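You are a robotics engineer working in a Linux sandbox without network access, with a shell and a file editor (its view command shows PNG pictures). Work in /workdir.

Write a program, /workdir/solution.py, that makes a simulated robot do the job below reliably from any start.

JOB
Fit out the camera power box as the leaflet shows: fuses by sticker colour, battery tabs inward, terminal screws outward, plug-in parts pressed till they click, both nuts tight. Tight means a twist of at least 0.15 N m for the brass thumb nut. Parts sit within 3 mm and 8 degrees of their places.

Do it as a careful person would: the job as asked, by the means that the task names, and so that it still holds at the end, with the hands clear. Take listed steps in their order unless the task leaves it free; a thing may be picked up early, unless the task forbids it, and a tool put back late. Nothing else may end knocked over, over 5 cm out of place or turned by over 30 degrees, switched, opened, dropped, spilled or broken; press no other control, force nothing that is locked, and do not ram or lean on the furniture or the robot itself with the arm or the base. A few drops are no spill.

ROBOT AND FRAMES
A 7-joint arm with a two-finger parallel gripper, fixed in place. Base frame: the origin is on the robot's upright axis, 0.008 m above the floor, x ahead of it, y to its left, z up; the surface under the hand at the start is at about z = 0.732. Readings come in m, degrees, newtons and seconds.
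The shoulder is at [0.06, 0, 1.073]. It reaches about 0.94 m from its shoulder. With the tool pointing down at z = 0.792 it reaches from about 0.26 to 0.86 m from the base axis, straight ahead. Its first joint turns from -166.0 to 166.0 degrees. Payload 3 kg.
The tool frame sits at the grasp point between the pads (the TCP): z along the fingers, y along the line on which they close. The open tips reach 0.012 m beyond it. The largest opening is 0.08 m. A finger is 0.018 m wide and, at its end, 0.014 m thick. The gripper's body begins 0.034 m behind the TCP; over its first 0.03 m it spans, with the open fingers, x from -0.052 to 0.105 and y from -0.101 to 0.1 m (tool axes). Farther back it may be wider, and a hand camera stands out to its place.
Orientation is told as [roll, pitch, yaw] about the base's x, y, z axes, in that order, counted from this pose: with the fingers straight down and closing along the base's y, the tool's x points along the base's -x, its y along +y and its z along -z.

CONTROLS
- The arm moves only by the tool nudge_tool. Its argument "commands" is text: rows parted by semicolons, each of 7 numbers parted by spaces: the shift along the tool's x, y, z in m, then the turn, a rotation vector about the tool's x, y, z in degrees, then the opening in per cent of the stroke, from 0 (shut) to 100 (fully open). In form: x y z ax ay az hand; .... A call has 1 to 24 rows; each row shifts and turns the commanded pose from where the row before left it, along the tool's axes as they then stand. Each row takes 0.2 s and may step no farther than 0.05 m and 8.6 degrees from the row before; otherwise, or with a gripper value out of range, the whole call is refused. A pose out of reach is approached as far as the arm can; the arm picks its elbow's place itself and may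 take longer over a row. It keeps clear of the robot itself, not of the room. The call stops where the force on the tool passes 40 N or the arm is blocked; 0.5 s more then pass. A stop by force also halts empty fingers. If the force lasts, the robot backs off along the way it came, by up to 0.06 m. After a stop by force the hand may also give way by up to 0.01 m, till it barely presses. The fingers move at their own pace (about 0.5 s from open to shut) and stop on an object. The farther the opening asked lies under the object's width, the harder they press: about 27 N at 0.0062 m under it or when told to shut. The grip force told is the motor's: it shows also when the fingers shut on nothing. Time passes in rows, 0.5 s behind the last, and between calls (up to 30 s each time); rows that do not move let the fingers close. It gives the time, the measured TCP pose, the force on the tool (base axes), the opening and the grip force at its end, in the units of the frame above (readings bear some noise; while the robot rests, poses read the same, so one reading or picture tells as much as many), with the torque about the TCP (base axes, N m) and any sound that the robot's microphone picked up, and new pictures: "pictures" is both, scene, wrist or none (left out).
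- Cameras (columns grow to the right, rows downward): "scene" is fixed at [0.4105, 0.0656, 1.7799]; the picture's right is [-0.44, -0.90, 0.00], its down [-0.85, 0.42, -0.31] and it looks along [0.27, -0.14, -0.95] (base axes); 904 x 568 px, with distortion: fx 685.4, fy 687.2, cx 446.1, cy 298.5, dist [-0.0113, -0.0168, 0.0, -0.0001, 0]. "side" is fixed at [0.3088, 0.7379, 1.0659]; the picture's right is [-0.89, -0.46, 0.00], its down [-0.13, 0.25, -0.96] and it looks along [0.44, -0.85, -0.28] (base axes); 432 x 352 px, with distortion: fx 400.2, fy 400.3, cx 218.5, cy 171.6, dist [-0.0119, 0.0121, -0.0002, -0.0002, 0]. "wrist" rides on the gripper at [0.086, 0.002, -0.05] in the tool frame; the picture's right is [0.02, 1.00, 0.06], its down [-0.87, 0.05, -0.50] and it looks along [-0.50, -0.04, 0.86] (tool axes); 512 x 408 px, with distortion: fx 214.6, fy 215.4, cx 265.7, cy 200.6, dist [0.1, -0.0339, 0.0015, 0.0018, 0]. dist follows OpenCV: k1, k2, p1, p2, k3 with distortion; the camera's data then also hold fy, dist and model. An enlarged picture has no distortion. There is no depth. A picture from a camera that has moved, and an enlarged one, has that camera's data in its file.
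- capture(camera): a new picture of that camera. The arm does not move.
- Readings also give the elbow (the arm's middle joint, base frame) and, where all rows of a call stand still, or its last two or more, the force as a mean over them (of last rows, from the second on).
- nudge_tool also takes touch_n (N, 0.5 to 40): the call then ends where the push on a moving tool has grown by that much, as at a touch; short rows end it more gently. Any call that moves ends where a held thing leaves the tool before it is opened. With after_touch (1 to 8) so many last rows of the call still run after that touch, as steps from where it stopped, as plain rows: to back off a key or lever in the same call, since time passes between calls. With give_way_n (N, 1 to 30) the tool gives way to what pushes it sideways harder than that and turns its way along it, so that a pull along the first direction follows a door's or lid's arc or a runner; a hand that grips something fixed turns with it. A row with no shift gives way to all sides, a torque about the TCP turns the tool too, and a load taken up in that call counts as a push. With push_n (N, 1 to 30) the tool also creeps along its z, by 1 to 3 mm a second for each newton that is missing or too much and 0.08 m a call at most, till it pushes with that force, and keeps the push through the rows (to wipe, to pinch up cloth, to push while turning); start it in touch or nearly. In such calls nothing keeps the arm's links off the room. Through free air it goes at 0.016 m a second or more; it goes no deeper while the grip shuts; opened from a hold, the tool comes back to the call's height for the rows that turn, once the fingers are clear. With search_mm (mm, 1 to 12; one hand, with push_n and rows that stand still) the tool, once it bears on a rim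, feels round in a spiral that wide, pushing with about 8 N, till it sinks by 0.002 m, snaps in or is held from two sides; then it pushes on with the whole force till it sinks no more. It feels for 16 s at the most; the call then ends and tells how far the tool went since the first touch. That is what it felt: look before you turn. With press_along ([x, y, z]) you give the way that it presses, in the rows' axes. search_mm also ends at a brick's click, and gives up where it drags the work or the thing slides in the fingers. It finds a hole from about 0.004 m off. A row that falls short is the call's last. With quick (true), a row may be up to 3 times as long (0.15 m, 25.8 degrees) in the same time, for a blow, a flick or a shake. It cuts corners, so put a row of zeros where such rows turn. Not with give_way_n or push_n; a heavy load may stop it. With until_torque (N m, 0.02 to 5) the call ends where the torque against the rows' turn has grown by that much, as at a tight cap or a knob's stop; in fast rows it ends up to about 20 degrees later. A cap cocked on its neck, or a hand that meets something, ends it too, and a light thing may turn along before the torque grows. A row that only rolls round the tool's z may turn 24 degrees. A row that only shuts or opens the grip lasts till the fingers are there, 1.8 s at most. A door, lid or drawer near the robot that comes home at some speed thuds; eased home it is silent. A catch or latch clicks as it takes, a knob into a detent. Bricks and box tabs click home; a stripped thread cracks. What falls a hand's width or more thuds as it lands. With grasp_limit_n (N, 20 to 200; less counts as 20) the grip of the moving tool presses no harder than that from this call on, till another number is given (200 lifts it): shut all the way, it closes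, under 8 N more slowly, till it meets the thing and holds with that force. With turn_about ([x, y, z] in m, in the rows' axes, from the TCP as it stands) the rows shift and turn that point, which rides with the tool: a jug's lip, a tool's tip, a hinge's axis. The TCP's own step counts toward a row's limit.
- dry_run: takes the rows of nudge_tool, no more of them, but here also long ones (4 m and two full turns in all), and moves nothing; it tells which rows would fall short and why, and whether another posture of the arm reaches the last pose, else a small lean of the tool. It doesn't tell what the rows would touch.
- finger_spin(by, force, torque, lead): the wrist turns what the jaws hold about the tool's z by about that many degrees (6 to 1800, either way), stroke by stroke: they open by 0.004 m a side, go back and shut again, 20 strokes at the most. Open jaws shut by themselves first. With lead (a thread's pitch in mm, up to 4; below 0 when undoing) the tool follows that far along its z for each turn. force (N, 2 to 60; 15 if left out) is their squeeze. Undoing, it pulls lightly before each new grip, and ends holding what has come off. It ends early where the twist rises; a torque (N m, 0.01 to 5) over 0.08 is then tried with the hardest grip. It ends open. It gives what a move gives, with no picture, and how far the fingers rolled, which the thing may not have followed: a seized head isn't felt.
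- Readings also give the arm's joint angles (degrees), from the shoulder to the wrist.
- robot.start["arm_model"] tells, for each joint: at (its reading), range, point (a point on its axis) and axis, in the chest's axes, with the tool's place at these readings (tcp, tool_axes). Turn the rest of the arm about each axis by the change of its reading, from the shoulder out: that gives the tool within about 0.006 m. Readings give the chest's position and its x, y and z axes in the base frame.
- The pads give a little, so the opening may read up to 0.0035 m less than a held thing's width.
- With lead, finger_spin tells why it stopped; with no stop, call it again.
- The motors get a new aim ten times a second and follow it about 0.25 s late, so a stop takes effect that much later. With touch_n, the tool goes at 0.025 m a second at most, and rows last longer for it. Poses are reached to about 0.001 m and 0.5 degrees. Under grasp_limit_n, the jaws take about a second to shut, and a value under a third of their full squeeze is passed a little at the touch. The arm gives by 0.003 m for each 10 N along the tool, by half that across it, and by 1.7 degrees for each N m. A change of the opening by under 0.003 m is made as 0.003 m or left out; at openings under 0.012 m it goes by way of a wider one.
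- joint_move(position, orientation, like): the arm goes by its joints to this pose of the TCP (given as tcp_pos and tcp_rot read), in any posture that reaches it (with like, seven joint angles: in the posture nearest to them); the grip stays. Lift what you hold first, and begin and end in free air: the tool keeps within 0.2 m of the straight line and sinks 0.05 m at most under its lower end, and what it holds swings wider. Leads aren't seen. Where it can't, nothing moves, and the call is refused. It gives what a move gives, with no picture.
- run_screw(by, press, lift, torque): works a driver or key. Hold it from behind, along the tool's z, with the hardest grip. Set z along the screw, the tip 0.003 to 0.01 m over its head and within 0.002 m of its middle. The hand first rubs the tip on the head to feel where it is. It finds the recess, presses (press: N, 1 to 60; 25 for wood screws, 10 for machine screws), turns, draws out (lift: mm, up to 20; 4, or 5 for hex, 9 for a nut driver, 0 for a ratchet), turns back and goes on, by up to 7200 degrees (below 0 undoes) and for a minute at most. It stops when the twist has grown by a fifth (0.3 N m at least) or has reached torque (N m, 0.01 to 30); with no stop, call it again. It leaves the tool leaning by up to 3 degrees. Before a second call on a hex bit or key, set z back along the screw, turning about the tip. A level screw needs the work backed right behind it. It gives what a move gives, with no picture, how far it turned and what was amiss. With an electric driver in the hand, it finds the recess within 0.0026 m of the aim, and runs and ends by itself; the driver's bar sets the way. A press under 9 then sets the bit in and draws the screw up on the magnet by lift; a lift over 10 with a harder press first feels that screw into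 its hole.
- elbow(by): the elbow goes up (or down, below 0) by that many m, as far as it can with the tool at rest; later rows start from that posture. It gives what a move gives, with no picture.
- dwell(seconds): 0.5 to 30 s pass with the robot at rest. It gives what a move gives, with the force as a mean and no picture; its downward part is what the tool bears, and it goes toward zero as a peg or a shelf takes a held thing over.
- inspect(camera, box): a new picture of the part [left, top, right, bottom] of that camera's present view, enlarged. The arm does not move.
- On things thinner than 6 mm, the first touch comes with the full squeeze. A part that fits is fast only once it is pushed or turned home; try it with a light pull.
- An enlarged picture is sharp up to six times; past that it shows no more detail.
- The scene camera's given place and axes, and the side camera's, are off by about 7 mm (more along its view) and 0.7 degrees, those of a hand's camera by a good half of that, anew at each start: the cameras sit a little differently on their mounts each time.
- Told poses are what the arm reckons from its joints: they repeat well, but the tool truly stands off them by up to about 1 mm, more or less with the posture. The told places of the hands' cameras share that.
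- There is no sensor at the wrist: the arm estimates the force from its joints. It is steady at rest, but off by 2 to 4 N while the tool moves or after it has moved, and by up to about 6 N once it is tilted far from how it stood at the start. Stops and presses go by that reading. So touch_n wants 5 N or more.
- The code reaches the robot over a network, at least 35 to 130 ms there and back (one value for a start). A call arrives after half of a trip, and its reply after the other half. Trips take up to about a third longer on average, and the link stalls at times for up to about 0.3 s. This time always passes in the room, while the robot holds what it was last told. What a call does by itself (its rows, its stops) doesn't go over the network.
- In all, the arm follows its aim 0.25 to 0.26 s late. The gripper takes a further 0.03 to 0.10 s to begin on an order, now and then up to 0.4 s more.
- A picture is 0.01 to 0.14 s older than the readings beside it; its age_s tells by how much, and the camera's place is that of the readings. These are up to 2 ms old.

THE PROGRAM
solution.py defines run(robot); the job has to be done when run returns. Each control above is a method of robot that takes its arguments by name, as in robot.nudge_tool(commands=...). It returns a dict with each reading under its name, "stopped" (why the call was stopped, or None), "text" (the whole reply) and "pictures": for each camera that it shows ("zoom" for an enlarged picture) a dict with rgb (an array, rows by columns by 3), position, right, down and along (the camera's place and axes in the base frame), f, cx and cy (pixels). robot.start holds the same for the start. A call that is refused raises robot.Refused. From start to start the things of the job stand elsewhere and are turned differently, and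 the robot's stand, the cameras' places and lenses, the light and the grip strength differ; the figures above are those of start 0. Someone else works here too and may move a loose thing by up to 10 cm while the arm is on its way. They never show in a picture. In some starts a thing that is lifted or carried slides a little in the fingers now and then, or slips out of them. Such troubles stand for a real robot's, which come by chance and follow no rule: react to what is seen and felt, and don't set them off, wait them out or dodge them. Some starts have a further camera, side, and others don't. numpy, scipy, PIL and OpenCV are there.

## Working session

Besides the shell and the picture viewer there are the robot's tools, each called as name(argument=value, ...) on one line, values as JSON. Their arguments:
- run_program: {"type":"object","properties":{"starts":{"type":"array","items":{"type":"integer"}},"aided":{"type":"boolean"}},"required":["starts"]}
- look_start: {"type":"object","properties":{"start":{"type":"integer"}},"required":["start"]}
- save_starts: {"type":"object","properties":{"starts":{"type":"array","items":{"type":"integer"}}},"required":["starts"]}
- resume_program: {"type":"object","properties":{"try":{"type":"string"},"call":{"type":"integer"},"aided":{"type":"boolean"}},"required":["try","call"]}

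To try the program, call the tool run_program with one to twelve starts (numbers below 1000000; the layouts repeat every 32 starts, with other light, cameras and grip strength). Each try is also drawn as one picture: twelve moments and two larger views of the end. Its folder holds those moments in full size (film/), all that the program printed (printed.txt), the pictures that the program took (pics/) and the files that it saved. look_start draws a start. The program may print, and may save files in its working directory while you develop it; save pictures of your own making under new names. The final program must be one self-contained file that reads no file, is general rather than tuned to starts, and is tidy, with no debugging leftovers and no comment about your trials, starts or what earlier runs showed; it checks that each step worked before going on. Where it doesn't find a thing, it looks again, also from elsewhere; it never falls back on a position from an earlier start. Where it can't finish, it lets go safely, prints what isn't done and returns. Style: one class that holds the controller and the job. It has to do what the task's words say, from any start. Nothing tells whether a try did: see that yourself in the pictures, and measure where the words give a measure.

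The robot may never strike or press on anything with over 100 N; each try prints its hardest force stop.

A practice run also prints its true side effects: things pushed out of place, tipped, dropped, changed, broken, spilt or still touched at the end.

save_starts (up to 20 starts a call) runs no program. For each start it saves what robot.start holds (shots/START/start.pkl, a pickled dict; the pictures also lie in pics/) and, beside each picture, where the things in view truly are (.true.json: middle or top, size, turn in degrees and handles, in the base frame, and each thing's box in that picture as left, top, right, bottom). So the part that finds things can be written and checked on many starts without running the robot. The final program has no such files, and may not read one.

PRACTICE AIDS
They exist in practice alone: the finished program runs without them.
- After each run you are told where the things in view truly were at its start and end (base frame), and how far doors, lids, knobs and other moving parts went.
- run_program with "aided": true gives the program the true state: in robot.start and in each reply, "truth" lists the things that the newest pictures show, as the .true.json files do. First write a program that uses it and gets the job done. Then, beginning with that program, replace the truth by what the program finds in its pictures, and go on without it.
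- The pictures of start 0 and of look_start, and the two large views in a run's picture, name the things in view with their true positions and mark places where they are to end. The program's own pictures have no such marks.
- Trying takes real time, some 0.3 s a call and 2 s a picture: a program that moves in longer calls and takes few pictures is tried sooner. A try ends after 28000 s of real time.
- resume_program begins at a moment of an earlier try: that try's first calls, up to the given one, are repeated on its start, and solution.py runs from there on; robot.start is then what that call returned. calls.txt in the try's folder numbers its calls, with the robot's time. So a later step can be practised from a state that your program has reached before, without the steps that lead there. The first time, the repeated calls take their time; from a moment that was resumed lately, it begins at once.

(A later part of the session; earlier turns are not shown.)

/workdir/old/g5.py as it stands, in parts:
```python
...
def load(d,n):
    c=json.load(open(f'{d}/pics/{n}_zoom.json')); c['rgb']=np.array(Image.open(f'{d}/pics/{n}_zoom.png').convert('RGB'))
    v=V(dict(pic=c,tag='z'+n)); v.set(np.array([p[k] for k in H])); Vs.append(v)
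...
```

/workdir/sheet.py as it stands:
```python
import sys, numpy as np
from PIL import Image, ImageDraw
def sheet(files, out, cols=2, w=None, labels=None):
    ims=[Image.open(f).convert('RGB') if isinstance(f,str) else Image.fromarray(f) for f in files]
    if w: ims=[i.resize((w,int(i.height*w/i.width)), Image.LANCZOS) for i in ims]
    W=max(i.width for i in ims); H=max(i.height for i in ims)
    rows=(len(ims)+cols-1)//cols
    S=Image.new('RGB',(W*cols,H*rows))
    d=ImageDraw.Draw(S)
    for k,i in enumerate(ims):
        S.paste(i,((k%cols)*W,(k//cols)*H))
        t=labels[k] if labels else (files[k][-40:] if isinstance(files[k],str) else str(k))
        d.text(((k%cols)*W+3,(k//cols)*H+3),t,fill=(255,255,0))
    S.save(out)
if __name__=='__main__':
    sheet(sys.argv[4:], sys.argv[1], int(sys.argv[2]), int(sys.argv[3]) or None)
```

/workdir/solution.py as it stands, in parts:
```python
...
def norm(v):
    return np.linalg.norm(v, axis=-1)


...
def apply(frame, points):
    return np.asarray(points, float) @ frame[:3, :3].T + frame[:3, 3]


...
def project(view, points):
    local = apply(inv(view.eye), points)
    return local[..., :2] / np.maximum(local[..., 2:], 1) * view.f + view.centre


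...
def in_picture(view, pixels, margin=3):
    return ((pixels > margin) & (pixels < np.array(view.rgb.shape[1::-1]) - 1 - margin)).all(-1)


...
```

run_program(starts=[2,3,4,5,6,7,8,9,10,11,12,13], aided=true)

```text
start 2: the program crashed; ended at 35 s after 26 calls; force stops 0; side effects: none; picture: runs/013_start2/film.png
truly, at the start (base frame, m): stand-by battery middle [0.848, 0.289, 0.765], turned 18.0 degrees; battery strap middle [0.807, 0.18, 0.751], turned -29.0 degrees; orange fuse middle [0.482, 0.627, 0.742], turned 131.0 degrees; terminal block middle [0.335, 0.678, 0.747], turned 1.0 degrees; purple fuse middle [0.361, 0.751, 0.732], turned -33.0 degrees; terminal block middle [0.301, 0.652, 0.747], turned 97.0 degrees; red fuse middle [0.399, 0.71, 0.742], turned -50.0 degrees; terminal block middle [0.385, 0.503, 0.747], turned 119.0 degrees; red fuse middle [0.491, 0.551, 0.75], turned -46.0 degrees; terminal block middle [0.4, 0.607, 0.747], turned -86.0 degrees; orange fuse middle [0.442, 0.603, 0.75], turned -46.0 degrees; terminal block middle [0.342, 0.539, 0.747], turned -88.0 degrees; purple fuse middle [0.428, 0.69, 0.742], turned 105.0 degrees; terminal block middle [0.285, 0.673, 0.737], turned 25.0 degrees; relay middle [0.687, 0.216, 0.753], turned -11.0 degrees; supply module middle [0.532, 0.72, 0.754], turned 137.0 degrees
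truly, at the end (base frame, m): stand-by battery middle [0.848, 0.289, 0.765], turned 18.0 degrees; battery strap middle [0.807, 0.18, 0.751], turned -29.0 degrees; orange fuse middle [0.482, 0.627, 0.742], turned 131.0 degrees; terminal block middle [0.335, 0.678, 0.747], turned 1.0 degrees; purple fuse middle [0.361, 0.751, 0.732], turned -33.0 degrees; terminal block middle [0.301, 0.652, 0.747], turned 97.0 degrees; red fuse middle [0.399, 0.71, 0.742], turned -50.0 degrees; terminal block middle [0.385, 0.503, 0.747], turned 119.0 degrees; red fuse middle [0.491, 0.551, 0.75], turned -46.0 degrees; terminal block middle [0.4, 0.607, 0.747], turned -86.0 degrees; orange fuse middle [0.442, 0.603, 0.75], turned -46.0 degrees; terminal block middle [0.342, 0.539, 0.747], turned -88.0 degrees; purple fuse middle [0.428, 0.69, 0.742], turned 105.0 degrees; terminal block middle [0.285, 0.673, 0.737], turned 25.0 degrees; relay middle [0.687, 0.216, 0.753], turned -11.0 degrees; supply module middle [0.532, 0.72, 0.754], turned 137.0 degrees
Traceback (most recent call last):
  File "solution.py", line 511, in run
    views,err,n=j.measure_box()
                ~~~~~~~~~~~~~^^
  File "solution.py", line 472, in measure_box
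    views = [self.find_box()]
             ~~~~~~~~~~~~~^^
  File "solution.py", line 446, in find_box
    raise RuntimeError('the box was not found')
RuntimeError: the box was not found

start 3: the program ran to its end; ended at 129 s after 121 calls; force stops 0; side effects: none; picture: runs/013_start3/film.png
truly, at the start (base frame, m): stand-by battery middle [0.745, -0.456, 0.767], turned 64.0 degrees; battery strap middle [0.666, -0.5, 0.754], turned 82.0 degrees; orange fuse middle [0.683, 0.176, 0.745], turned 32.0 degrees; terminal block middle [0.536, 0.093, 0.74], turned 83.0 degrees; purple fuse middle [0.829, 0.206, 0.735], turned 111.0 degrees; terminal block middle [0.628, 0.04, 0.75], turned 162.0 degrees; red fuse middle [0.734, 0.039, 0.745], turned 179.0 degrees; terminal block middle [0.634, 0.107, 0.75], turned 114.0 degrees; red fuse middle [0.706, 0.092, 0.745], turned -47.0 degrees; terminal block middle [0.569, 0.032, 0.75], turned 82.0 degrees; orange fuse middle [0.684, 0.037, 0.753], turned -92.0 degrees; terminal block middle [0.5, 0.091, 0.74], turned -105.0 degrees; purple fuse middle [0.658, -0.046, 0.745], turned -163.0 degrees; terminal block middle [0.632, 0.202, 0.741], turned -39.0 degrees; relay middle [0.571, -0.436, 0.756], turned -155.0 degrees; supply module middle [0.814, 0.042, 0.757], turned 74.0 degrees
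truly, at the end (base frame, m): stand-by battery middle [0.745, -0.456, 0.767], turned 64.0 degrees; battery strap middle [0.666, -0.5, 0.754], turned 82.0 degrees; orange fuse middle [0.683, 0.176, 0.745], turned 32.0 degrees; terminal block middle [0.536, 0.093, 0.74], turned 83.0 degrees; purple fuse middle [0.829, 0.206, 0.735], turned 111.0 degrees; terminal block middle [0.628, 0.04, 0.75], turned 162.0 degrees; red fuse middle [0.734, 0.039, 0.745], turned 179.0 degrees; terminal block middle [0.634, 0.107, 0.75], turned 114.0 degrees; red fuse middle [0.706, 0.092, 0.745], turned -47.0 degrees; terminal block middle [0.569, 0.032, 0.75], turned 82.0 degrees; orange fuse middle [0.684, 0.037, 0.753], turned -92.0 degrees; terminal block middle [0.5, 0.091, 0.74], turned -105.0 degrees; purple fuse middle [0.658, -0.046, 0.745], turned -163.0 degrees; terminal block middle [0.632, 0.202, 0.741], turned -39.0 degrees; relay middle [0.571, -0.436, 0.756], turned -155.0 degrees; supply module middle [0.814, 0.042, 0.757], turned 74.0 degrees

start 4: the program ran to its end; ended at 134 s after 123 calls; force stops 0; side effects: none; picture: runs/013_start4/film.png
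truly, at the start (base frame, m): stand-by battery middle [0.818, 0.365, 0.777], turned 64.0 degrees; battery strap middle [0.735, 0.241, 0.764], turned 129.0 degrees; orange fuse middle [0.417, 0.595, 0.754], turned -113.0 degrees; terminal block middle [0.151, 0.675, 0.752], turned 142.0 degrees; purple fuse middle [0.275, 0.763, 0.754], turned -97.0 degrees; terminal block middle [0.29, 0.594, 0.759], turned 72.0 degrees; red fuse middle [0.392, 0.647, 0.763], turned -47.0 degrees; terminal block middle [0.275, 0.729, 0.759], turned 66.0 degrees; red fuse middle [0.392, 0.757, 0.754], turned -156.0 degrees; terminal block middle [0.224, 0.722, 0.759], turned -83.0 degrees; orange fuse middle [0.367, 0.673, 0.763], turned -47.0 degrees; terminal block middle [0.221, 0.685, 0.759], turned -105.0 degrees; purple fuse middle [0.318, 0.75, 0.754], turned -179.0 degrees; terminal block middle [0.3, 0.671, 0.759], turned 18.0 degrees; relay middle [0.666, 0.21, 0.766], turned -85.0 degrees; supply module middle [0.469, 0.738, 0.767], turned -139.0 degrees
truly, at the end (base frame, m): stand-by battery middle [0.818, 0.365, 0.777], turned 64.0 degrees; battery strap middle [0.735, 0.241, 0.764], turned 129.0 degrees; orange fuse middle [0.417, 0.595, 0.754], turned -113.0 degrees; terminal block middle [0.151, 0.675, 0.752], turned 142.0 degrees; purple fuse middle [0.275, 0.763, 0.754], turned -97.0 degrees; terminal block middle [0.29, 0.594, 0.759], turned 72.0 degrees; red fuse middle [0.392, 0.647, 0.763], turned -47.0 degrees; terminal block middle [0.275, 0.729, 0.759], turned 66.0 degrees; red fuse middle [0.392, 0.757, 0.754], turned -156.0 degrees; terminal block middle [0.224, 0.722, 0.759], turned -83.0 degrees; orange fuse middle [0.367, 0.673, 0.763], turned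 -47.0 degrees; terminal block middle [0.221, 0.685, 0.759], turned -105.0 degrees; purple fuse middle [0.318, 0.75, 0.754], turned -179.0 degrees; terminal block middle [0.3, 0.671, 0.759], turned 18.0 degrees; relay middle [0.666, 0.21, 0.766], turned -85.0 degrees; supply module middle [0.469, 0.738, 0.767], turned -139.0 degrees

start 5: the program ran to its end; ended at 133 s after 123 calls; force stops 0; side effects: none; picture: runs/013_start5/film.png
truly, at the start (base frame, m): stand-by battery middle [0.797, 0.373, 0.781], turned 132.0 degrees; battery strap middle [0.752, 0.287, 0.767], turned 124.0 degrees; orange fuse middle [0.291, 0.686, 0.766], turned -39.0 degrees; terminal block middle [0.266, 0.54, 0.762], turned 71.0 degrees; purple fuse middle [0.19, 0.753, 0.747], turned 40.0 degrees; terminal block middle [0.164, 0.727, 0.753], turned 106.0 degrees; red fuse middle [0.319, 0.716, 0.757], turned 162.0 degrees; terminal block middle [0.18, 0.692, 0.762], turned -52.0 degrees; red fuse middle [0.372, 0.656, 0.757], turned 43.0 degrees; terminal block middle [0.206, 0.607, 0.762], turned -92.0 degrees; orange fuse middle [0.342, 0.688, 0.757], turned -138.0 degrees; terminal block middle [0.322, 0.515, 0.762], turned 64.0 degrees; purple fuse middle [0.36, 0.598, 0.757], turned -20.0 degrees; terminal block middle [0.142, 0.65, 0.762], turned 43.0 degrees; relay middle [0.625, 0.285, 0.769], turned 8.0 degrees; supply module middle [0.411, 0.763, 0.77], turned -116.0 degrees
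truly, at the end (base frame, m): stand-by battery middle [0.797, 0.373, 0.781], turned 132.0 degrees; battery strap middle [0.752, 0.287, 0.767], turned 124.0 degrees; orange fuse middle [0.291, 0.686, 0.766], turned -39.0 degrees; terminal block middle [0.266, 0.54, 0.762], turned 71.0 degrees; purple fuse middle [0.19, 0.753, 0.747], turned 40.0 degrees; terminal block middle [0.164, 0.727, 0.753], turned 106.0 degrees; red fuse middle [0.319, 0.716, 0.757], turned 162.0 degrees; terminal block middle [0.18, 0.692, 0.762], turned -52.0 degrees; red fuse middle [0.372, 0.656, 0.757], turned 43.0 degrees; terminal block middle [0.206, 0.607, 0.762], turned -92.0 degrees; orange fuse middle [0.342, 0.688, 0.757], turned -138.0 degrees; terminal block middle [0.322, 0.515, 0.762], turned 64.0 degrees; purple fuse middle [0.36, 0.598, 0.757], turned -20.0 degrees; terminal block middle [0.142, 0.65, 0.762], turned 43.0 degrees; relay middle [0.625, 0.285, 0.769], turned 8.0 degrees; supply module middle [0.411, 0.763, 0.77], turned -116.0 degrees

start 6: the program ran to its end; ended at 146 s after 133 calls; force stops 0; side effects: none; picture: runs/013_start6/film.png
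truly, at the start (base frame, m): stand-by battery middle [0.707, -0.345, 0.776], turned 16.0 degrees; battery strap middle [0.616, -0.368, 0.763], turned 95.0 degrees; orange fuse middle [0.745, 0.245, 0.753], turned 17.0 degrees; terminal block middle [0.52, 0.216, 0.748], turned 29.0 degrees; purple fuse middle [0.785, 0.323, 0.743], turned 169.0 degrees; terminal block middle [0.622, 0.124, 0.758], turned 141.0 degrees; red fuse middle [0.678, 0.177, 0.753], turned -125.0 degrees; terminal block middle [0.538, 0.32, 0.748], turned -119.0 degrees; red fuse middle [0.72, 0.18, 0.753], turned 19.0 degrees; terminal block middle [0.567, 0.153, 0.758], turned -48.0 degrees; orange fuse middle [0.704, 0.139, 0.753], turned -82.0 degrees; terminal block middle [0.659, 0.332, 0.749], turned 51.0 degrees; purple fuse middle [0.708, 0.321, 0.743], turned 122.0 degrees; terminal block middle [0.495, 0.127, 0.748], turned -125.0 degrees; relay middle [0.536, -0.317, 0.765], turned -22.0 degrees; supply module middle [0.794, 0.163, 0.765], turned -51.0 degrees
truly, at the end (base frame, m): stand-by battery middle [0.707, -0.345, 0.776], turned 16.0 degrees; battery strap middle [0.616, -0.368, 0.763], turned 95.0 degrees; orange fuse middle [0.745, 0.245, 0.753], turned 17.0 degrees; terminal block middle [0.52, 0.216, 0.748], turned 29.0 degrees; purple fuse middle [0.785, 0.323, 0.743], turned 169.0 degrees; terminal block middle [0.622, 0.124, 0.758], turned 141.0 degrees; red fuse middle [0.678, 0.177, 0.753], turned -125.0 degrees; terminal block middle [0.538, 0.32, 0.748], turned -119.0 degrees; red fuse middle [0.72, 0.18, 0.753], turned 19.0 degrees; terminal block middle [0.567, 0.153, 0.758], turned -48.0 degrees; orange fuse middle [0.704, 0.139, 0.753], turned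 -82.0 degrees; terminal block middle [0.659, 0.332, 0.749], turned 51.0 degrees; purple fuse middle [0.708, 0.321, 0.743], turned 122.0 degrees; terminal block middle [0.495, 0.127, 0.748], turned -125.0 degrees; relay middle [0.536, -0.317, 0.765], turned -22.0 degrees; supply module middle [0.794, 0.163, 0.765], turned -51.0 degrees

start 7: the program ran to its end; ended at 120 s after 121 calls; force stops 1, the hardest at 40 N; side effects: none; picture: runs/013_start7/film.png
truly, at the start (base frame, m): stand-by battery middle [0.79, -0.388, 0.778], turned 123.0 degrees; battery strap middle [0.683, -0.368, 0.764], turned -83.0 degrees; orange fuse middle [0.661, 0.247, 0.755], turned 116.0 degrees; terminal block middle [0.595, 0.094, 0.76], turned 82.0 degrees; purple fuse middle [0.677, 0.278, 0.755], turned -138.0 degrees; terminal block middle [0.563, 0.263, 0.76], turned 171.0 degrees; red fuse middle [0.694, 0.155, 0.755], turned 168.0 degrees; terminal block middle [0.574, 0.31, 0.76], turned 24.0 degrees; red fuse middle [0.639, 0.114, 0.763], turned -83.0 degrees; terminal block middle [0.483, 0.306, 0.76], turned 75.0 degrees; orange fuse middle [0.63, 0.187, 0.763], turned -83.0 degrees; terminal block middle [0.52, 0.113, 0.76], turned 66.0 degrees; purple fuse middle [0.634, 0.28, 0.755], turned -160.0 degrees; terminal block middle [0.47, 0.202, 0.75], turned -73.0 degrees; relay middle [0.569, -0.271, 0.766], turned 52.0 degrees; supply module middle [0.754, 0.21, 0.767], turned -17.0 degrees
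truly, at the end (base frame, m): stand-by battery middle [0.79, -0.388, 0.778], turned 123.0 degrees; battery strap middle [0.683, -0.368, 0.764], turned -83.0 degrees; orange fuse middle [0.661, 0.247, 0.755], turned 116.0 degrees; terminal block middle [0.595, 0.094, 0.76], turned 82.0 degrees; purple fuse middle [0.677, 0.278, 0.755], turned -138.0 degrees; terminal block middle [0.563, 0.263, 0.76], turned 171.0 degrees; red fuse middle [0.694, 0.155, 0.755], turned 168.0 degrees; terminal block middle [0.574, 0.31, 0.76], turned 24.0 degrees; red fuse middle [0.639, 0.114, 0.763], turned -83.0 degrees; terminal block middle [0.483, 0.306, 0.76], turned 75.0 degrees; orange fuse middle [0.63, 0.187, 0.763], turned -83.0 degrees; terminal block middle [0.52, 0.113, 0.76], turned 66.0 degrees; purple fuse middle [0.634, 0.28, 0.755], turned -160.0 degrees; terminal block middle [0.47, 0.202, 0.75], turned -73.0 degrees; relay middle [0.569, -0.271, 0.766], turned 52.0 degrees; supply module middle [0.754, 0.21, 0.767], turned -17.0 degrees

start 8: the program ran to its end; ended at 134 s after 129 calls; force stops 0; side effects: none; picture: runs/013_start8/film.png
truly, at the start (base frame, m): stand-by battery middle [0.763, -0.338, 0.778], turned -134.0 degrees; battery strap middle [0.689, -0.361, 0.764], turned 105.0 degrees; orange fuse middle [0.675, 0.242, 0.764], turned 92.0 degrees; terminal block middle [0.546, 0.207, 0.76], turned 60.0 degrees; purple fuse middle [0.655, 0.336, 0.755], turned -28.0 degrees; terminal block middle [0.509, 0.349, 0.75], turned 81.0 degrees; red fuse middle [0.677, 0.173, 0.762], turned 91.0 degrees; terminal block middle [0.559, 0.124, 0.76], turned 64.0 degrees; red fuse middle [0.664, 0.106, 0.755], turned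 134.0 degrees; terminal block middle [0.564, 0.33, 0.76], turned -77.0 degrees; orange fuse middle [0.704, 0.245, 0.755], turned -180.0 degrees; terminal block middle [0.624, 0.295, 0.76], turned -65.0 degrees; purple fuse middle [0.697, 0.329, 0.755], turned -138.0 degrees; terminal block middle [0.629, 0.151, 0.76], turned 91.0 degrees; relay middle [0.619, -0.282, 0.766], turned -64.0 degrees; supply module middle [0.811, 0.211, 0.767], turned 4.0 degrees
truly, at the end (base frame, m): stand-by battery middle [0.763, -0.338, 0.778], turned -134.0 degrees; battery strap middle [0.689, -0.361, 0.764], turned 105.0 degrees; orange fuse middle [0.675, 0.242, 0.764], turned 92.0 degrees; terminal block middle [0.546, 0.207, 0.76], turned 60.0 degrees; purple fuse middle [0.655, 0.336, 0.755], turned -28.0 degrees; terminal block middle [0.509, 0.349, 0.75], turned 81.0 degrees; red fuse middle [0.677, 0.173, 0.762], turned 91.0 degrees; terminal block middle [0.559, 0.124, 0.76], turned 64.0 degrees; red fuse middle [0.664, 0.106, 0.755], turned 134.0 degrees; terminal block middle [0.564, 0.33, 0.76], turned -77.0 degrees; orange fuse middle [0.704, 0.245, 0.755], turned -180.0 degrees; terminal block middle [0.624, 0.295, 0.76], turned -65.0 degrees; purple fuse middle [0.697, 0.329, 0.755], turned -138.0 degrees; terminal block middle [0.629, 0.151, 0.76], turned 91.0 degrees; relay middle [0.619, -0.282, 0.766], turned -64.0 degrees; supply module middle [0.776, 0.294, 0.767], turned 3.0 degrees

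start 9: the program ran to its end; ended at 132 s after 123 calls; force stops 0; side effects: none; picture: runs/013_start9/film.png
truly, at the start (base frame, m): stand-by battery middle [0.82, 0.295, 0.769], turned 52.0 degrees; battery strap middle [0.805, 0.206, 0.755], turned 132.0 degrees; orange fuse middle [0.398, 0.635, 0.754], turned -45.0 degrees; terminal block middle [0.208, 0.63, 0.741], turned -68.0 degrees; purple fuse middle [0.41, 0.713, 0.746], turned -114.0 degrees; terminal block middle [0.273, 0.614, 0.751], turned 16.0 degrees; red fuse middle [0.447, 0.585, 0.754], turned -45.0 degrees; terminal block middle [0.355, 0.626, 0.751], turned -34.0 degrees; red fuse middle [0.452, 0.622, 0.746], turned 114.0 degrees; terminal block middle [0.36, 0.522, 0.751], turned 72.0 degrees; orange fuse middle [0.456, 0.542, 0.746], turned -19.0 degrees; terminal block middle [0.327, 0.559, 0.751], turned 65.0 degrees; purple fuse middle [0.4, 0.589, 0.746], turned -131.0 degrees; terminal block middle [0.344, 0.469, 0.741], turned -89.0 degrees; relay middle [0.678, 0.229, 0.757], turned -87.0 degrees; supply module middle [0.489, 0.665, 0.758], turned -44.0 degrees
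truly, at the end (base frame, m): stand-by battery middle [0.82, 0.295, 0.769], turned 52.0 degrees; battery strap middle [0.805, 0.206, 0.755], turned 132.0 degrees; orange fuse middle [0.398, 0.635, 0.754], turned -45.0 degrees; terminal block middle [0.208, 0.63, 0.741], turned -68.0 degrees; purple fuse middle [0.41, 0.713, 0.746], turned -114.0 degrees; terminal block middle [0.273, 0.614, 0.751], turned 16.0 degrees; red fuse middle [0.447, 0.585, 0.754], turned -45.0 degrees; terminal block middle [0.355, 0.626, 0.751], turned -34.0 degrees; red fuse middle [0.452, 0.622, 0.746], turned 114.0 degrees; terminal block middle [0.36, 0.522, 0.751], turned 72.0 degrees; orange fuse middle [0.456, 0.542, 0.746], turned -19.0 degrees; terminal block middle [0.327, 0.559, 0.751], turned 65.0 degrees; purple fuse middle [0.4, 0.589, 0.746], turned -131.0 degrees; terminal block middle [0.344, 0.469, 0.741], turned -89.0 degrees; relay middle [0.678, 0.229, 0.757], turned -87.0 degrees; supply module middle [0.489, 0.665, 0.758], turned -44.0 degrees

start 10: the program crashed; ended at 31 s after 26 calls; force stops 0; side effects: none; picture: runs/013_start10/film.png
truly, at the start (base frame, m): stand-by battery middle [0.821, -0.389, 0.769], turned 172.0 degrees; battery strap middle [0.708, -0.359, 0.755], turned -108.0 degrees; orange fuse middle [0.723, 0.268, 0.745], turned 87.0 degrees; terminal block middle [0.708, 0.159, 0.75], turned 158.0 degrees; purple fuse middle [0.749, 0.299, 0.754], turned -93.0 degrees; terminal block middle [0.685, 0.115, 0.75], turned 0.0 degrees; red fuse middle [0.741, 0.155, 0.754], turned 89.0 degrees; terminal block middle [0.638, 0.35, 0.744], turned 132.0 degrees; red fuse middle [0.739, 0.119, 0.754], turned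 -93.0 degrees; terminal block middle [0.585, 0.152, 0.741], turned 67.0 degrees; orange fuse middle [0.822, 0.269, 0.745], turned -99.0 degrees; terminal block middle [0.686, 0.226, 0.75], turned -171.0 degrees; purple fuse middle [0.797, 0.326, 0.745], turned -26.0 degrees; terminal block middle [0.639, 0.257, 0.75], turned -43.0 degrees; relay middle [0.728, -0.259, 0.757], turned 172.0 degrees; supply module middle [0.874, 0.189, 0.758], turned -71.0 degrees
truly, at the end (base frame, m): stand-by battery middle [0.821, -0.389, 0.769], turned 172.0 degrees; battery strap middle [0.708, -0.359, 0.755], turned -108.0 degrees; orange fuse middle [0.723, 0.268, 0.745], turned 87.0 degrees; terminal block middle [0.708, 0.159, 0.75], turned 158.0 degrees; purple fuse middle [0.749, 0.299, 0.754], turned -93.0 degrees; terminal block middle [0.685, 0.115, 0.75], turned 0.0 degrees; red fuse middle [0.741, 0.155, 0.754], turned 89.0 degrees; terminal block middle [0.638, 0.35, 0.744], turned 132.0 degrees; red fuse middle [0.739, 0.119, 0.754], turned -93.0 degrees; terminal block middle [0.585, 0.152, 0.741], turned 67.0 degrees; orange fuse middle [0.822, 0.269, 0.745], turned -99.0 degrees; terminal block middle [0.686, 0.226, 0.75], turned -171.0 degrees; purple fuse middle [0.797, 0.326, 0.745], turned -26.0 degrees; terminal block middle [0.639, 0.257, 0.75], turned -43.0 degrees; relay middle [0.728, -0.259, 0.757], turned 172.0 degrees; supply module middle [0.874, 0.189, 0.758], turned -71.0 degrees
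Traceback (most recent call last):
  File "solution.py", line 511, in run
    views,err,n=j.measure_box()
                ~~~~~~~~~~~~~^^
  File "solution.py", line 472, in measure_box
    views = [self.find_box()]
             ~~~~~~~~~~~~~^^
  File "solution.py", line 446, in find_box
    raise RuntimeError('the box was not found')
RuntimeError: the box was not found

start 11: the program ran to its end; ended at 133 s after 125 calls; force stops 0; side effects: none; picture: runs/013_start11/film.png
truly, at the start (base frame, m): stand-by battery middle [0.742, -0.318, 0.771], turned 37.0 degrees; battery strap middle [0.666, -0.331, 0.757], turned 104.0 degrees; orange fuse middle [0.601, 0.258, 0.756], turned -84.0 degrees; terminal block middle [0.476, 0.331, 0.753], turned 26.0 degrees; purple fuse middle [0.642, 0.288, 0.748], turned 166.0 degrees; terminal block middle [0.557, 0.204, 0.753], turned 87.0 degrees; red fuse middle [0.592, 0.203, 0.748], turned -104.0 degrees; terminal block middle [0.551, 0.268, 0.753], turned 15.0 degrees; red fuse middle [0.613, 0.149, 0.756], turned -84.0 degrees; terminal block middle [0.543, 0.338, 0.753], turned 162.0 degrees; orange fuse middle [0.605, 0.222, 0.756], turned -84.0 degrees; terminal block middle [0.425, 0.241, 0.743], turned -105.0 degrees; purple fuse middle [0.629, 0.347, 0.748], turned -23.0 degrees; terminal block middle [0.464, 0.365, 0.743], turned 24.0 degrees; relay middle [0.575, -0.299, 0.759], turned 129.0 degrees; supply module middle [0.756, 0.253, 0.76], turned 75.0 degrees
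truly, at the end (base frame, m): stand-by battery middle [0.742, -0.318, 0.771], turned 37.0 degrees; battery strap middle [0.666, -0.331, 0.757], turned 104.0 degrees; orange fuse middle [0.601, 0.258, 0.756], turned -84.0 degrees; terminal block middle [0.476, 0.331, 0.753], turned 26.0 degrees; purple fuse middle [0.642, 0.288, 0.748], turned 166.0 degrees; terminal block middle [0.557, 0.204, 0.753], turned 87.0 degrees; red fuse middle [0.592, 0.203, 0.748], turned -104.0 degrees; terminal block middle [0.551, 0.268, 0.753], turned 15.0 degrees; red fuse middle [0.613, 0.149, 0.756], turned -84.0 degrees; terminal block middle [0.543, 0.338, 0.753], turned 162.0 degrees; orange fuse middle [0.605, 0.222, 0.756], turned -84.0 degrees; terminal block middle [0.425, 0.241, 0.743], turned -105.0 degrees; purple fuse middle [0.629, 0.347, 0.748], turned -23.0 degrees; terminal block middle [0.464, 0.365, 0.743], turned 24.0 degrees; relay middle [0.575, -0.299, 0.759], turned 129.0 degrees; supply module middle [0.756, 0.253, 0.76], turned 75.0 degrees

start 12: the program ran to its end; ended at 124 s after 123 calls; force stops 1, the hardest at 56 N; side effects: none; picture: runs/013_start12/film.png
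truly, at the start (base frame, m): stand-by battery middle [0.726, -0.437, 0.777], turned -106.0 degrees; battery strap middle [0.659, -0.42, 0.763], turned -90.0 degrees; orange fuse middle [0.669, 0.18, 0.762], turned -90.0 degrees; terminal block middle [0.566, 0.21, 0.758], turned 164.0 degrees; purple fuse middle [0.65, 0.267, 0.753], turned -108.0 degrees; terminal block middle [0.535, 0.142, 0.758], turned 84.0 degrees; red fuse middle [0.67, 0.106, 0.762], turned -90.0 degrees; terminal block middle [0.643, 0.149, 0.758], turned -19.0 degrees; red fuse middle [0.67, 0.069, 0.762], turned -90.0 degrees; terminal block middle [0.546, 0.106, 0.758], turned 116.0 degrees; orange fuse middle [0.711, 0.216, 0.753], turned 150.0 degrees; terminal block middle [0.5, 0.175, 0.748], turned 69.0 degrees; purple fuse middle [0.703, 0.114, 0.753], turned -111.0 degrees; terminal block middle [0.605, 0.276, 0.758], turned 42.0 degrees; relay middle [0.617, -0.332, 0.765], turned -74.0 degrees; supply module middle [0.784, 0.154, 0.766], turned -2.0 degrees
truly, at the end (base frame, m): stand-by battery middle [0.726, -0.437, 0.777], turned -106.0 degrees; battery strap middle [0.659, -0.42, 0.763], turned -90.0 degrees; orange fuse middle [0.669, 0.18, 0.762], turned -90.0 degrees; terminal block middle [0.566, 0.21, 0.758], turned 164.0 degrees; purple fuse middle [0.65, 0.267, 0.753], turned -108.0 degrees; terminal block middle [0.535, 0.142, 0.758], turned 84.0 degrees; red fuse middle [0.67, 0.106, 0.762], turned -90.0 degrees; terminal block middle [0.643, 0.149, 0.758], turned -19.0 degrees; red fuse middle [0.67, 0.069, 0.762], turned -90.0 degrees; terminal block middle [0.546, 0.106, 0.758], turned 116.0 degrees; orange fuse middle [0.711, 0.216, 0.753], turned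 150.0 degrees; terminal block middle [0.5, 0.175, 0.748], turned 69.0 degrees; purple fuse middle [0.703, 0.114, 0.753], turned -111.0 degrees; terminal block middle [0.605, 0.276, 0.758], turned 42.0 degrees; relay middle [0.617, -0.332, 0.765], turned -74.0 degrees; supply module middle [0.784, 0.154, 0.766], turned -2.0 degrees

start 13: the program ran to its end; ended at 129 s after 123 calls; force stops 0; side effects: none; picture: runs/013_start13/film.png
truly, at the start (base frame, m): stand-by battery middle [0.847, 0.253, 0.78], turned -179.0 degrees; battery strap middle [0.774, 0.185, 0.767], turned -48.0 degrees; orange fuse middle [0.398, 0.681, 0.757], turned 68.0 degrees; terminal block middle [0.365, 0.453, 0.762], turned -17.0 degrees; purple fuse middle [0.448, 0.611, 0.757], turned 116.0 degrees; terminal block middle [0.246, 0.577, 0.762], turned 4.0 degrees; red fuse middle [0.377, 0.735, 0.757], turned 118.0 degrees; terminal block middle [0.399, 0.555, 0.762], turned -13.0 degrees; red fuse middle [0.433, 0.54, 0.757], turned -65.0 degrees; terminal block middle [0.264, 0.65, 0.762], turned 18.0 degrees; orange fuse middle [0.393, 0.598, 0.757], turned -120.0 degrees; terminal block middle [0.303, 0.431, 0.752], turned -28.0 degrees; purple fuse middle [0.39, 0.643, 0.757], turned 122.0 degrees; terminal block middle [0.352, 0.492, 0.762], turned 132.0 degrees; relay middle [0.656, 0.182, 0.769], turned 121.0 degrees; supply module middle [0.499, 0.668, 0.769], turned 141.0 degrees
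truly, at the end (base frame, m): stand-by battery middle [0.847, 0.253, 0.78], turned -179.0 degrees; battery strap middle [0.774, 0.185, 0.767], turned -48.0 degrees; orange fuse middle [0.398, 0.681, 0.757], turned 68.0 degrees; terminal block middle [0.365, 0.453, 0.762], turned -17.0 degrees; purple fuse middle [0.448, 0.611, 0.757], turned 116.0 degrees; terminal block middle [0.246, 0.577, 0.762], turned 4.0 degrees; red fuse middle [0.377, 0.735, 0.757], turned 118.0 degrees; terminal block middle [0.399, 0.555, 0.762], turned -13.0 degrees; red fuse middle [0.433, 0.54, 0.757], turned -65.0 degrees; terminal block middle [0.264, 0.65, 0.762], turned 18.0 degrees; orange fuse middle [0.393, 0.598, 0.757], turned -120.0 degrees; terminal block middle [0.303, 0.431, 0.752], turned -28.0 degrees; purple fuse middle [0.39, 0.643, 0.757], turned 122.0 degrees; terminal block middle [0.352, 0.492, 0.762], turned 132.0 degrees; relay middle [0.656, 0.182, 0.769], turned 121.0 degrees; supply module middle [0.499, 0.668, 0.769], turned 141.0 degrees
```

```bash
cd /workdir; for d in $(ls -d runs/013*); do echo $d $(grep -c ^off $d/log.txt) $(grep ^touch $d/log.txt | awk '{printf "%.2f ", $NF}') $(grep ^time $d/log.txt); grep -E "^box|unreach" $d/log.txt; done
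```

```text
runs/013_start10 0
runs/013_start11 16 -13.23 -23.23 time 96.57561087608337
box [607.36 -12.02 759.43] -83.54632805730935 0.9849362071411754 [ 3.5  -0.17  3.91] [-0.2  -0.25 -0.31] 0.23645264722860537 [90, 92, 102, 115, 113, 101, 98] 21.9340238571167
runs/013_start12 16 -13.80 -23.80 time 95.07258558273315
box [647.59 -90.94 764.7 ] -89.37332673417005 0.994857520863267 [ 2.36 -1.89  0.98] [-0.09  0.03  0.08] 0.1979912988284278 [96, 89, 109, 106, 116, 110, 98, 97] 17.338079929351807
runs/013_start13 10 -13.91 -23.51 time 88.3273937702179
box [543.03 402.89 769.21] -47.82300229250563 0.972827741582615 [-2.02 -0.74  3.21] [-0.01  0.37  0.48] 0.14604907057683703 [91, 91, 106, 113, 113, 96, 96] 16.879762887954712
runs/013_start2 0
runs/013_start3 18 -13.29 -22.79 time 93.55457901954651
box [ 655.81 -183.98  756.29] -91.26666904766941 0.9540382496616779 [-3.31  4.23  8.46] [-0.13  0.12 -0.51] 0.14289065253898386 [92, 93, 109, 112, 106, 99, 96] 18.256293773651123
runs/013_start4 11 -13.50 -23.50 time 90.55269503593445
box [509.75 488.96 765.8 ] -46.07186721683 0.9845746144058936 [-1.71  0.78 -2.53] [ 0.1   0.52 -0.32] 0.21269958737225533 [80, 98, 106, 112, 112, 100, 98] 16.746203899383545
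runs/013_start5 20 -13.68 -23.38 time 92.81782388687134
box [485.11 499.73 769.18] -38.74136845642564 0.991169697416123 [-2.34 -1.48 -2.63] [ 0.28 -0.1   0.13] 0.133037376531002 [89, 99, 107, 112, 117, 99, 101] 17.53226351737976
runs/013_start6 16 -13.60 -23.30 time 104.97164916992188
box [638.05 -64.86 764.7 ] -95.99447317957933 0.9754510212400979 [2.32 2.11 0.4 ] [ 0.38  0.09 -0.23] 0.17223201264181262 [81, 94, 108, 105, 115, 114, 95, 99] 29.392139434814453
runs/013_start7 22 -13.41 -23.21 time 91.52680349349976
box [635.08 -44.99 766.71] -82.95217845096919 0.9919591416689362 [ -0.76   1.84 -10.46] [-0.32 -0.03 -0.18] 0.12848007706394443 [86, 99, 109, 113, 114, 101, 98] 14.725667476654053
runs/013_start8 19 -13.52 -23.72 time 100.71767663955688
box [664.99 -31.52 766.22] -87.01417271285956 1.005879102211699 [-0.65  3.13 -4.65] [0.4  0.31 0.28] 0.18616277552066887 [91, 99, 107, 108, 113, 113, 102, 98] 22.15224003791809
runs/013_start9 17 -13.44 -23.14 time 95.50536370277405
box [562.56 434.74 757.54] -45.073596754506795 0.9575002267218566 [-0.21 -0.49  5.98] [ 0.4   0.19 -0.57] 0.13301718526955536 [83, 99, 104, 110, 109, 95, 94] 15.824471235275269
```

```bash
cd /workdir && for s in 7 12; do grep -E "touch|drift" runs/013_start$s/log.txt; done; grep ^off runs/013_start7/log.txt | head -8; python sheet.py v/a.png 4 450 $(ls runs/013_start2/pics/*zoom.png | head -4) $(ls runs/013_start10/pics/*zoom.png | head -4) && python - <<'EOF'
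import pickle,glob
from solution import *
from sheet import sheet
ims=[];L=[]
for f in sorted(glob.glob('runs/01[13]*/data.pkl')):
    D=pickle.load(open(f,'rb'))
    Xg,Yg=np.meshgrid(np.arange(-480,520,1.6),np.arange(300,-230,-1.6))
    P=apply(D['box'],np.stack([Xg,Yg,0*Xg-12],-1)*D['scale']); out=np.zeros(Xg.shape+(3,),np.uint8); best=np.full(Xg.shape,1e9)
    for v in D['survey']+D['cal'][:1]:
        uv=project(v,P).astype(np.float32); d=norm(uv-(256,204))+1e9*~in_picture(v,uv); m=d<best; best[m]=d[m]
        out[m]=cv2.remap(v.rgb,uv[...,0],uv[...,1],cv2.INTER_LINEAR)[m]
    for g in range(-400,501,100): out[::6,int((g+480)/1.6)]=255,255,0
    for g in range(-200,300,100): out[int((300-g)/1.6),::6]=255,255,0
    ims.append(out); L.append(f[9:16]+' %.3f'%D['scale'])
sheet(ims,'v/b.png',3,None,L)
EOF
```

```text
touch (np.float64(765.3), np.float64(1.0)) 765.3 [ 1.3 -1.3  1. ] -13.406432777927535
drift [-0.04 -0.01 -0.05]
touch (np.float64(755.3), np.float64(-0.1)) 755.5 [-2.  -1.  -0.1] -23.20643277792749
drift [-0.01 -0.01 -0.02]
touch (np.float64(762.9), np.float64(1.3)) 762.9 [-1.1 -1.4  1.4] -13.802847294502385
drift [ 0.01  0.02 -0.01]
touch (np.float64(752.9), np.float64(0.6)) 752.9 [-0.8  0.   0.7] -23.802847294502385
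drift [-0.01  0.   -0.02]
off terminal block [1.1  0.61 0.84]
off terminal block [-0.25  0.84  0.14]
off terminal block [ 0.56 -0.53 -0.26]
off purple fuse [ 0.35 -0.64  0.74]
off purple fuse [ 0.12  1.07 -0.16]
off purple fuse [ 0.67 -0.84  1.04]
off purple fuse [ 0.35  1.02 -0.36]
off orange fuse [-0.46 -0.51  0.84]
```

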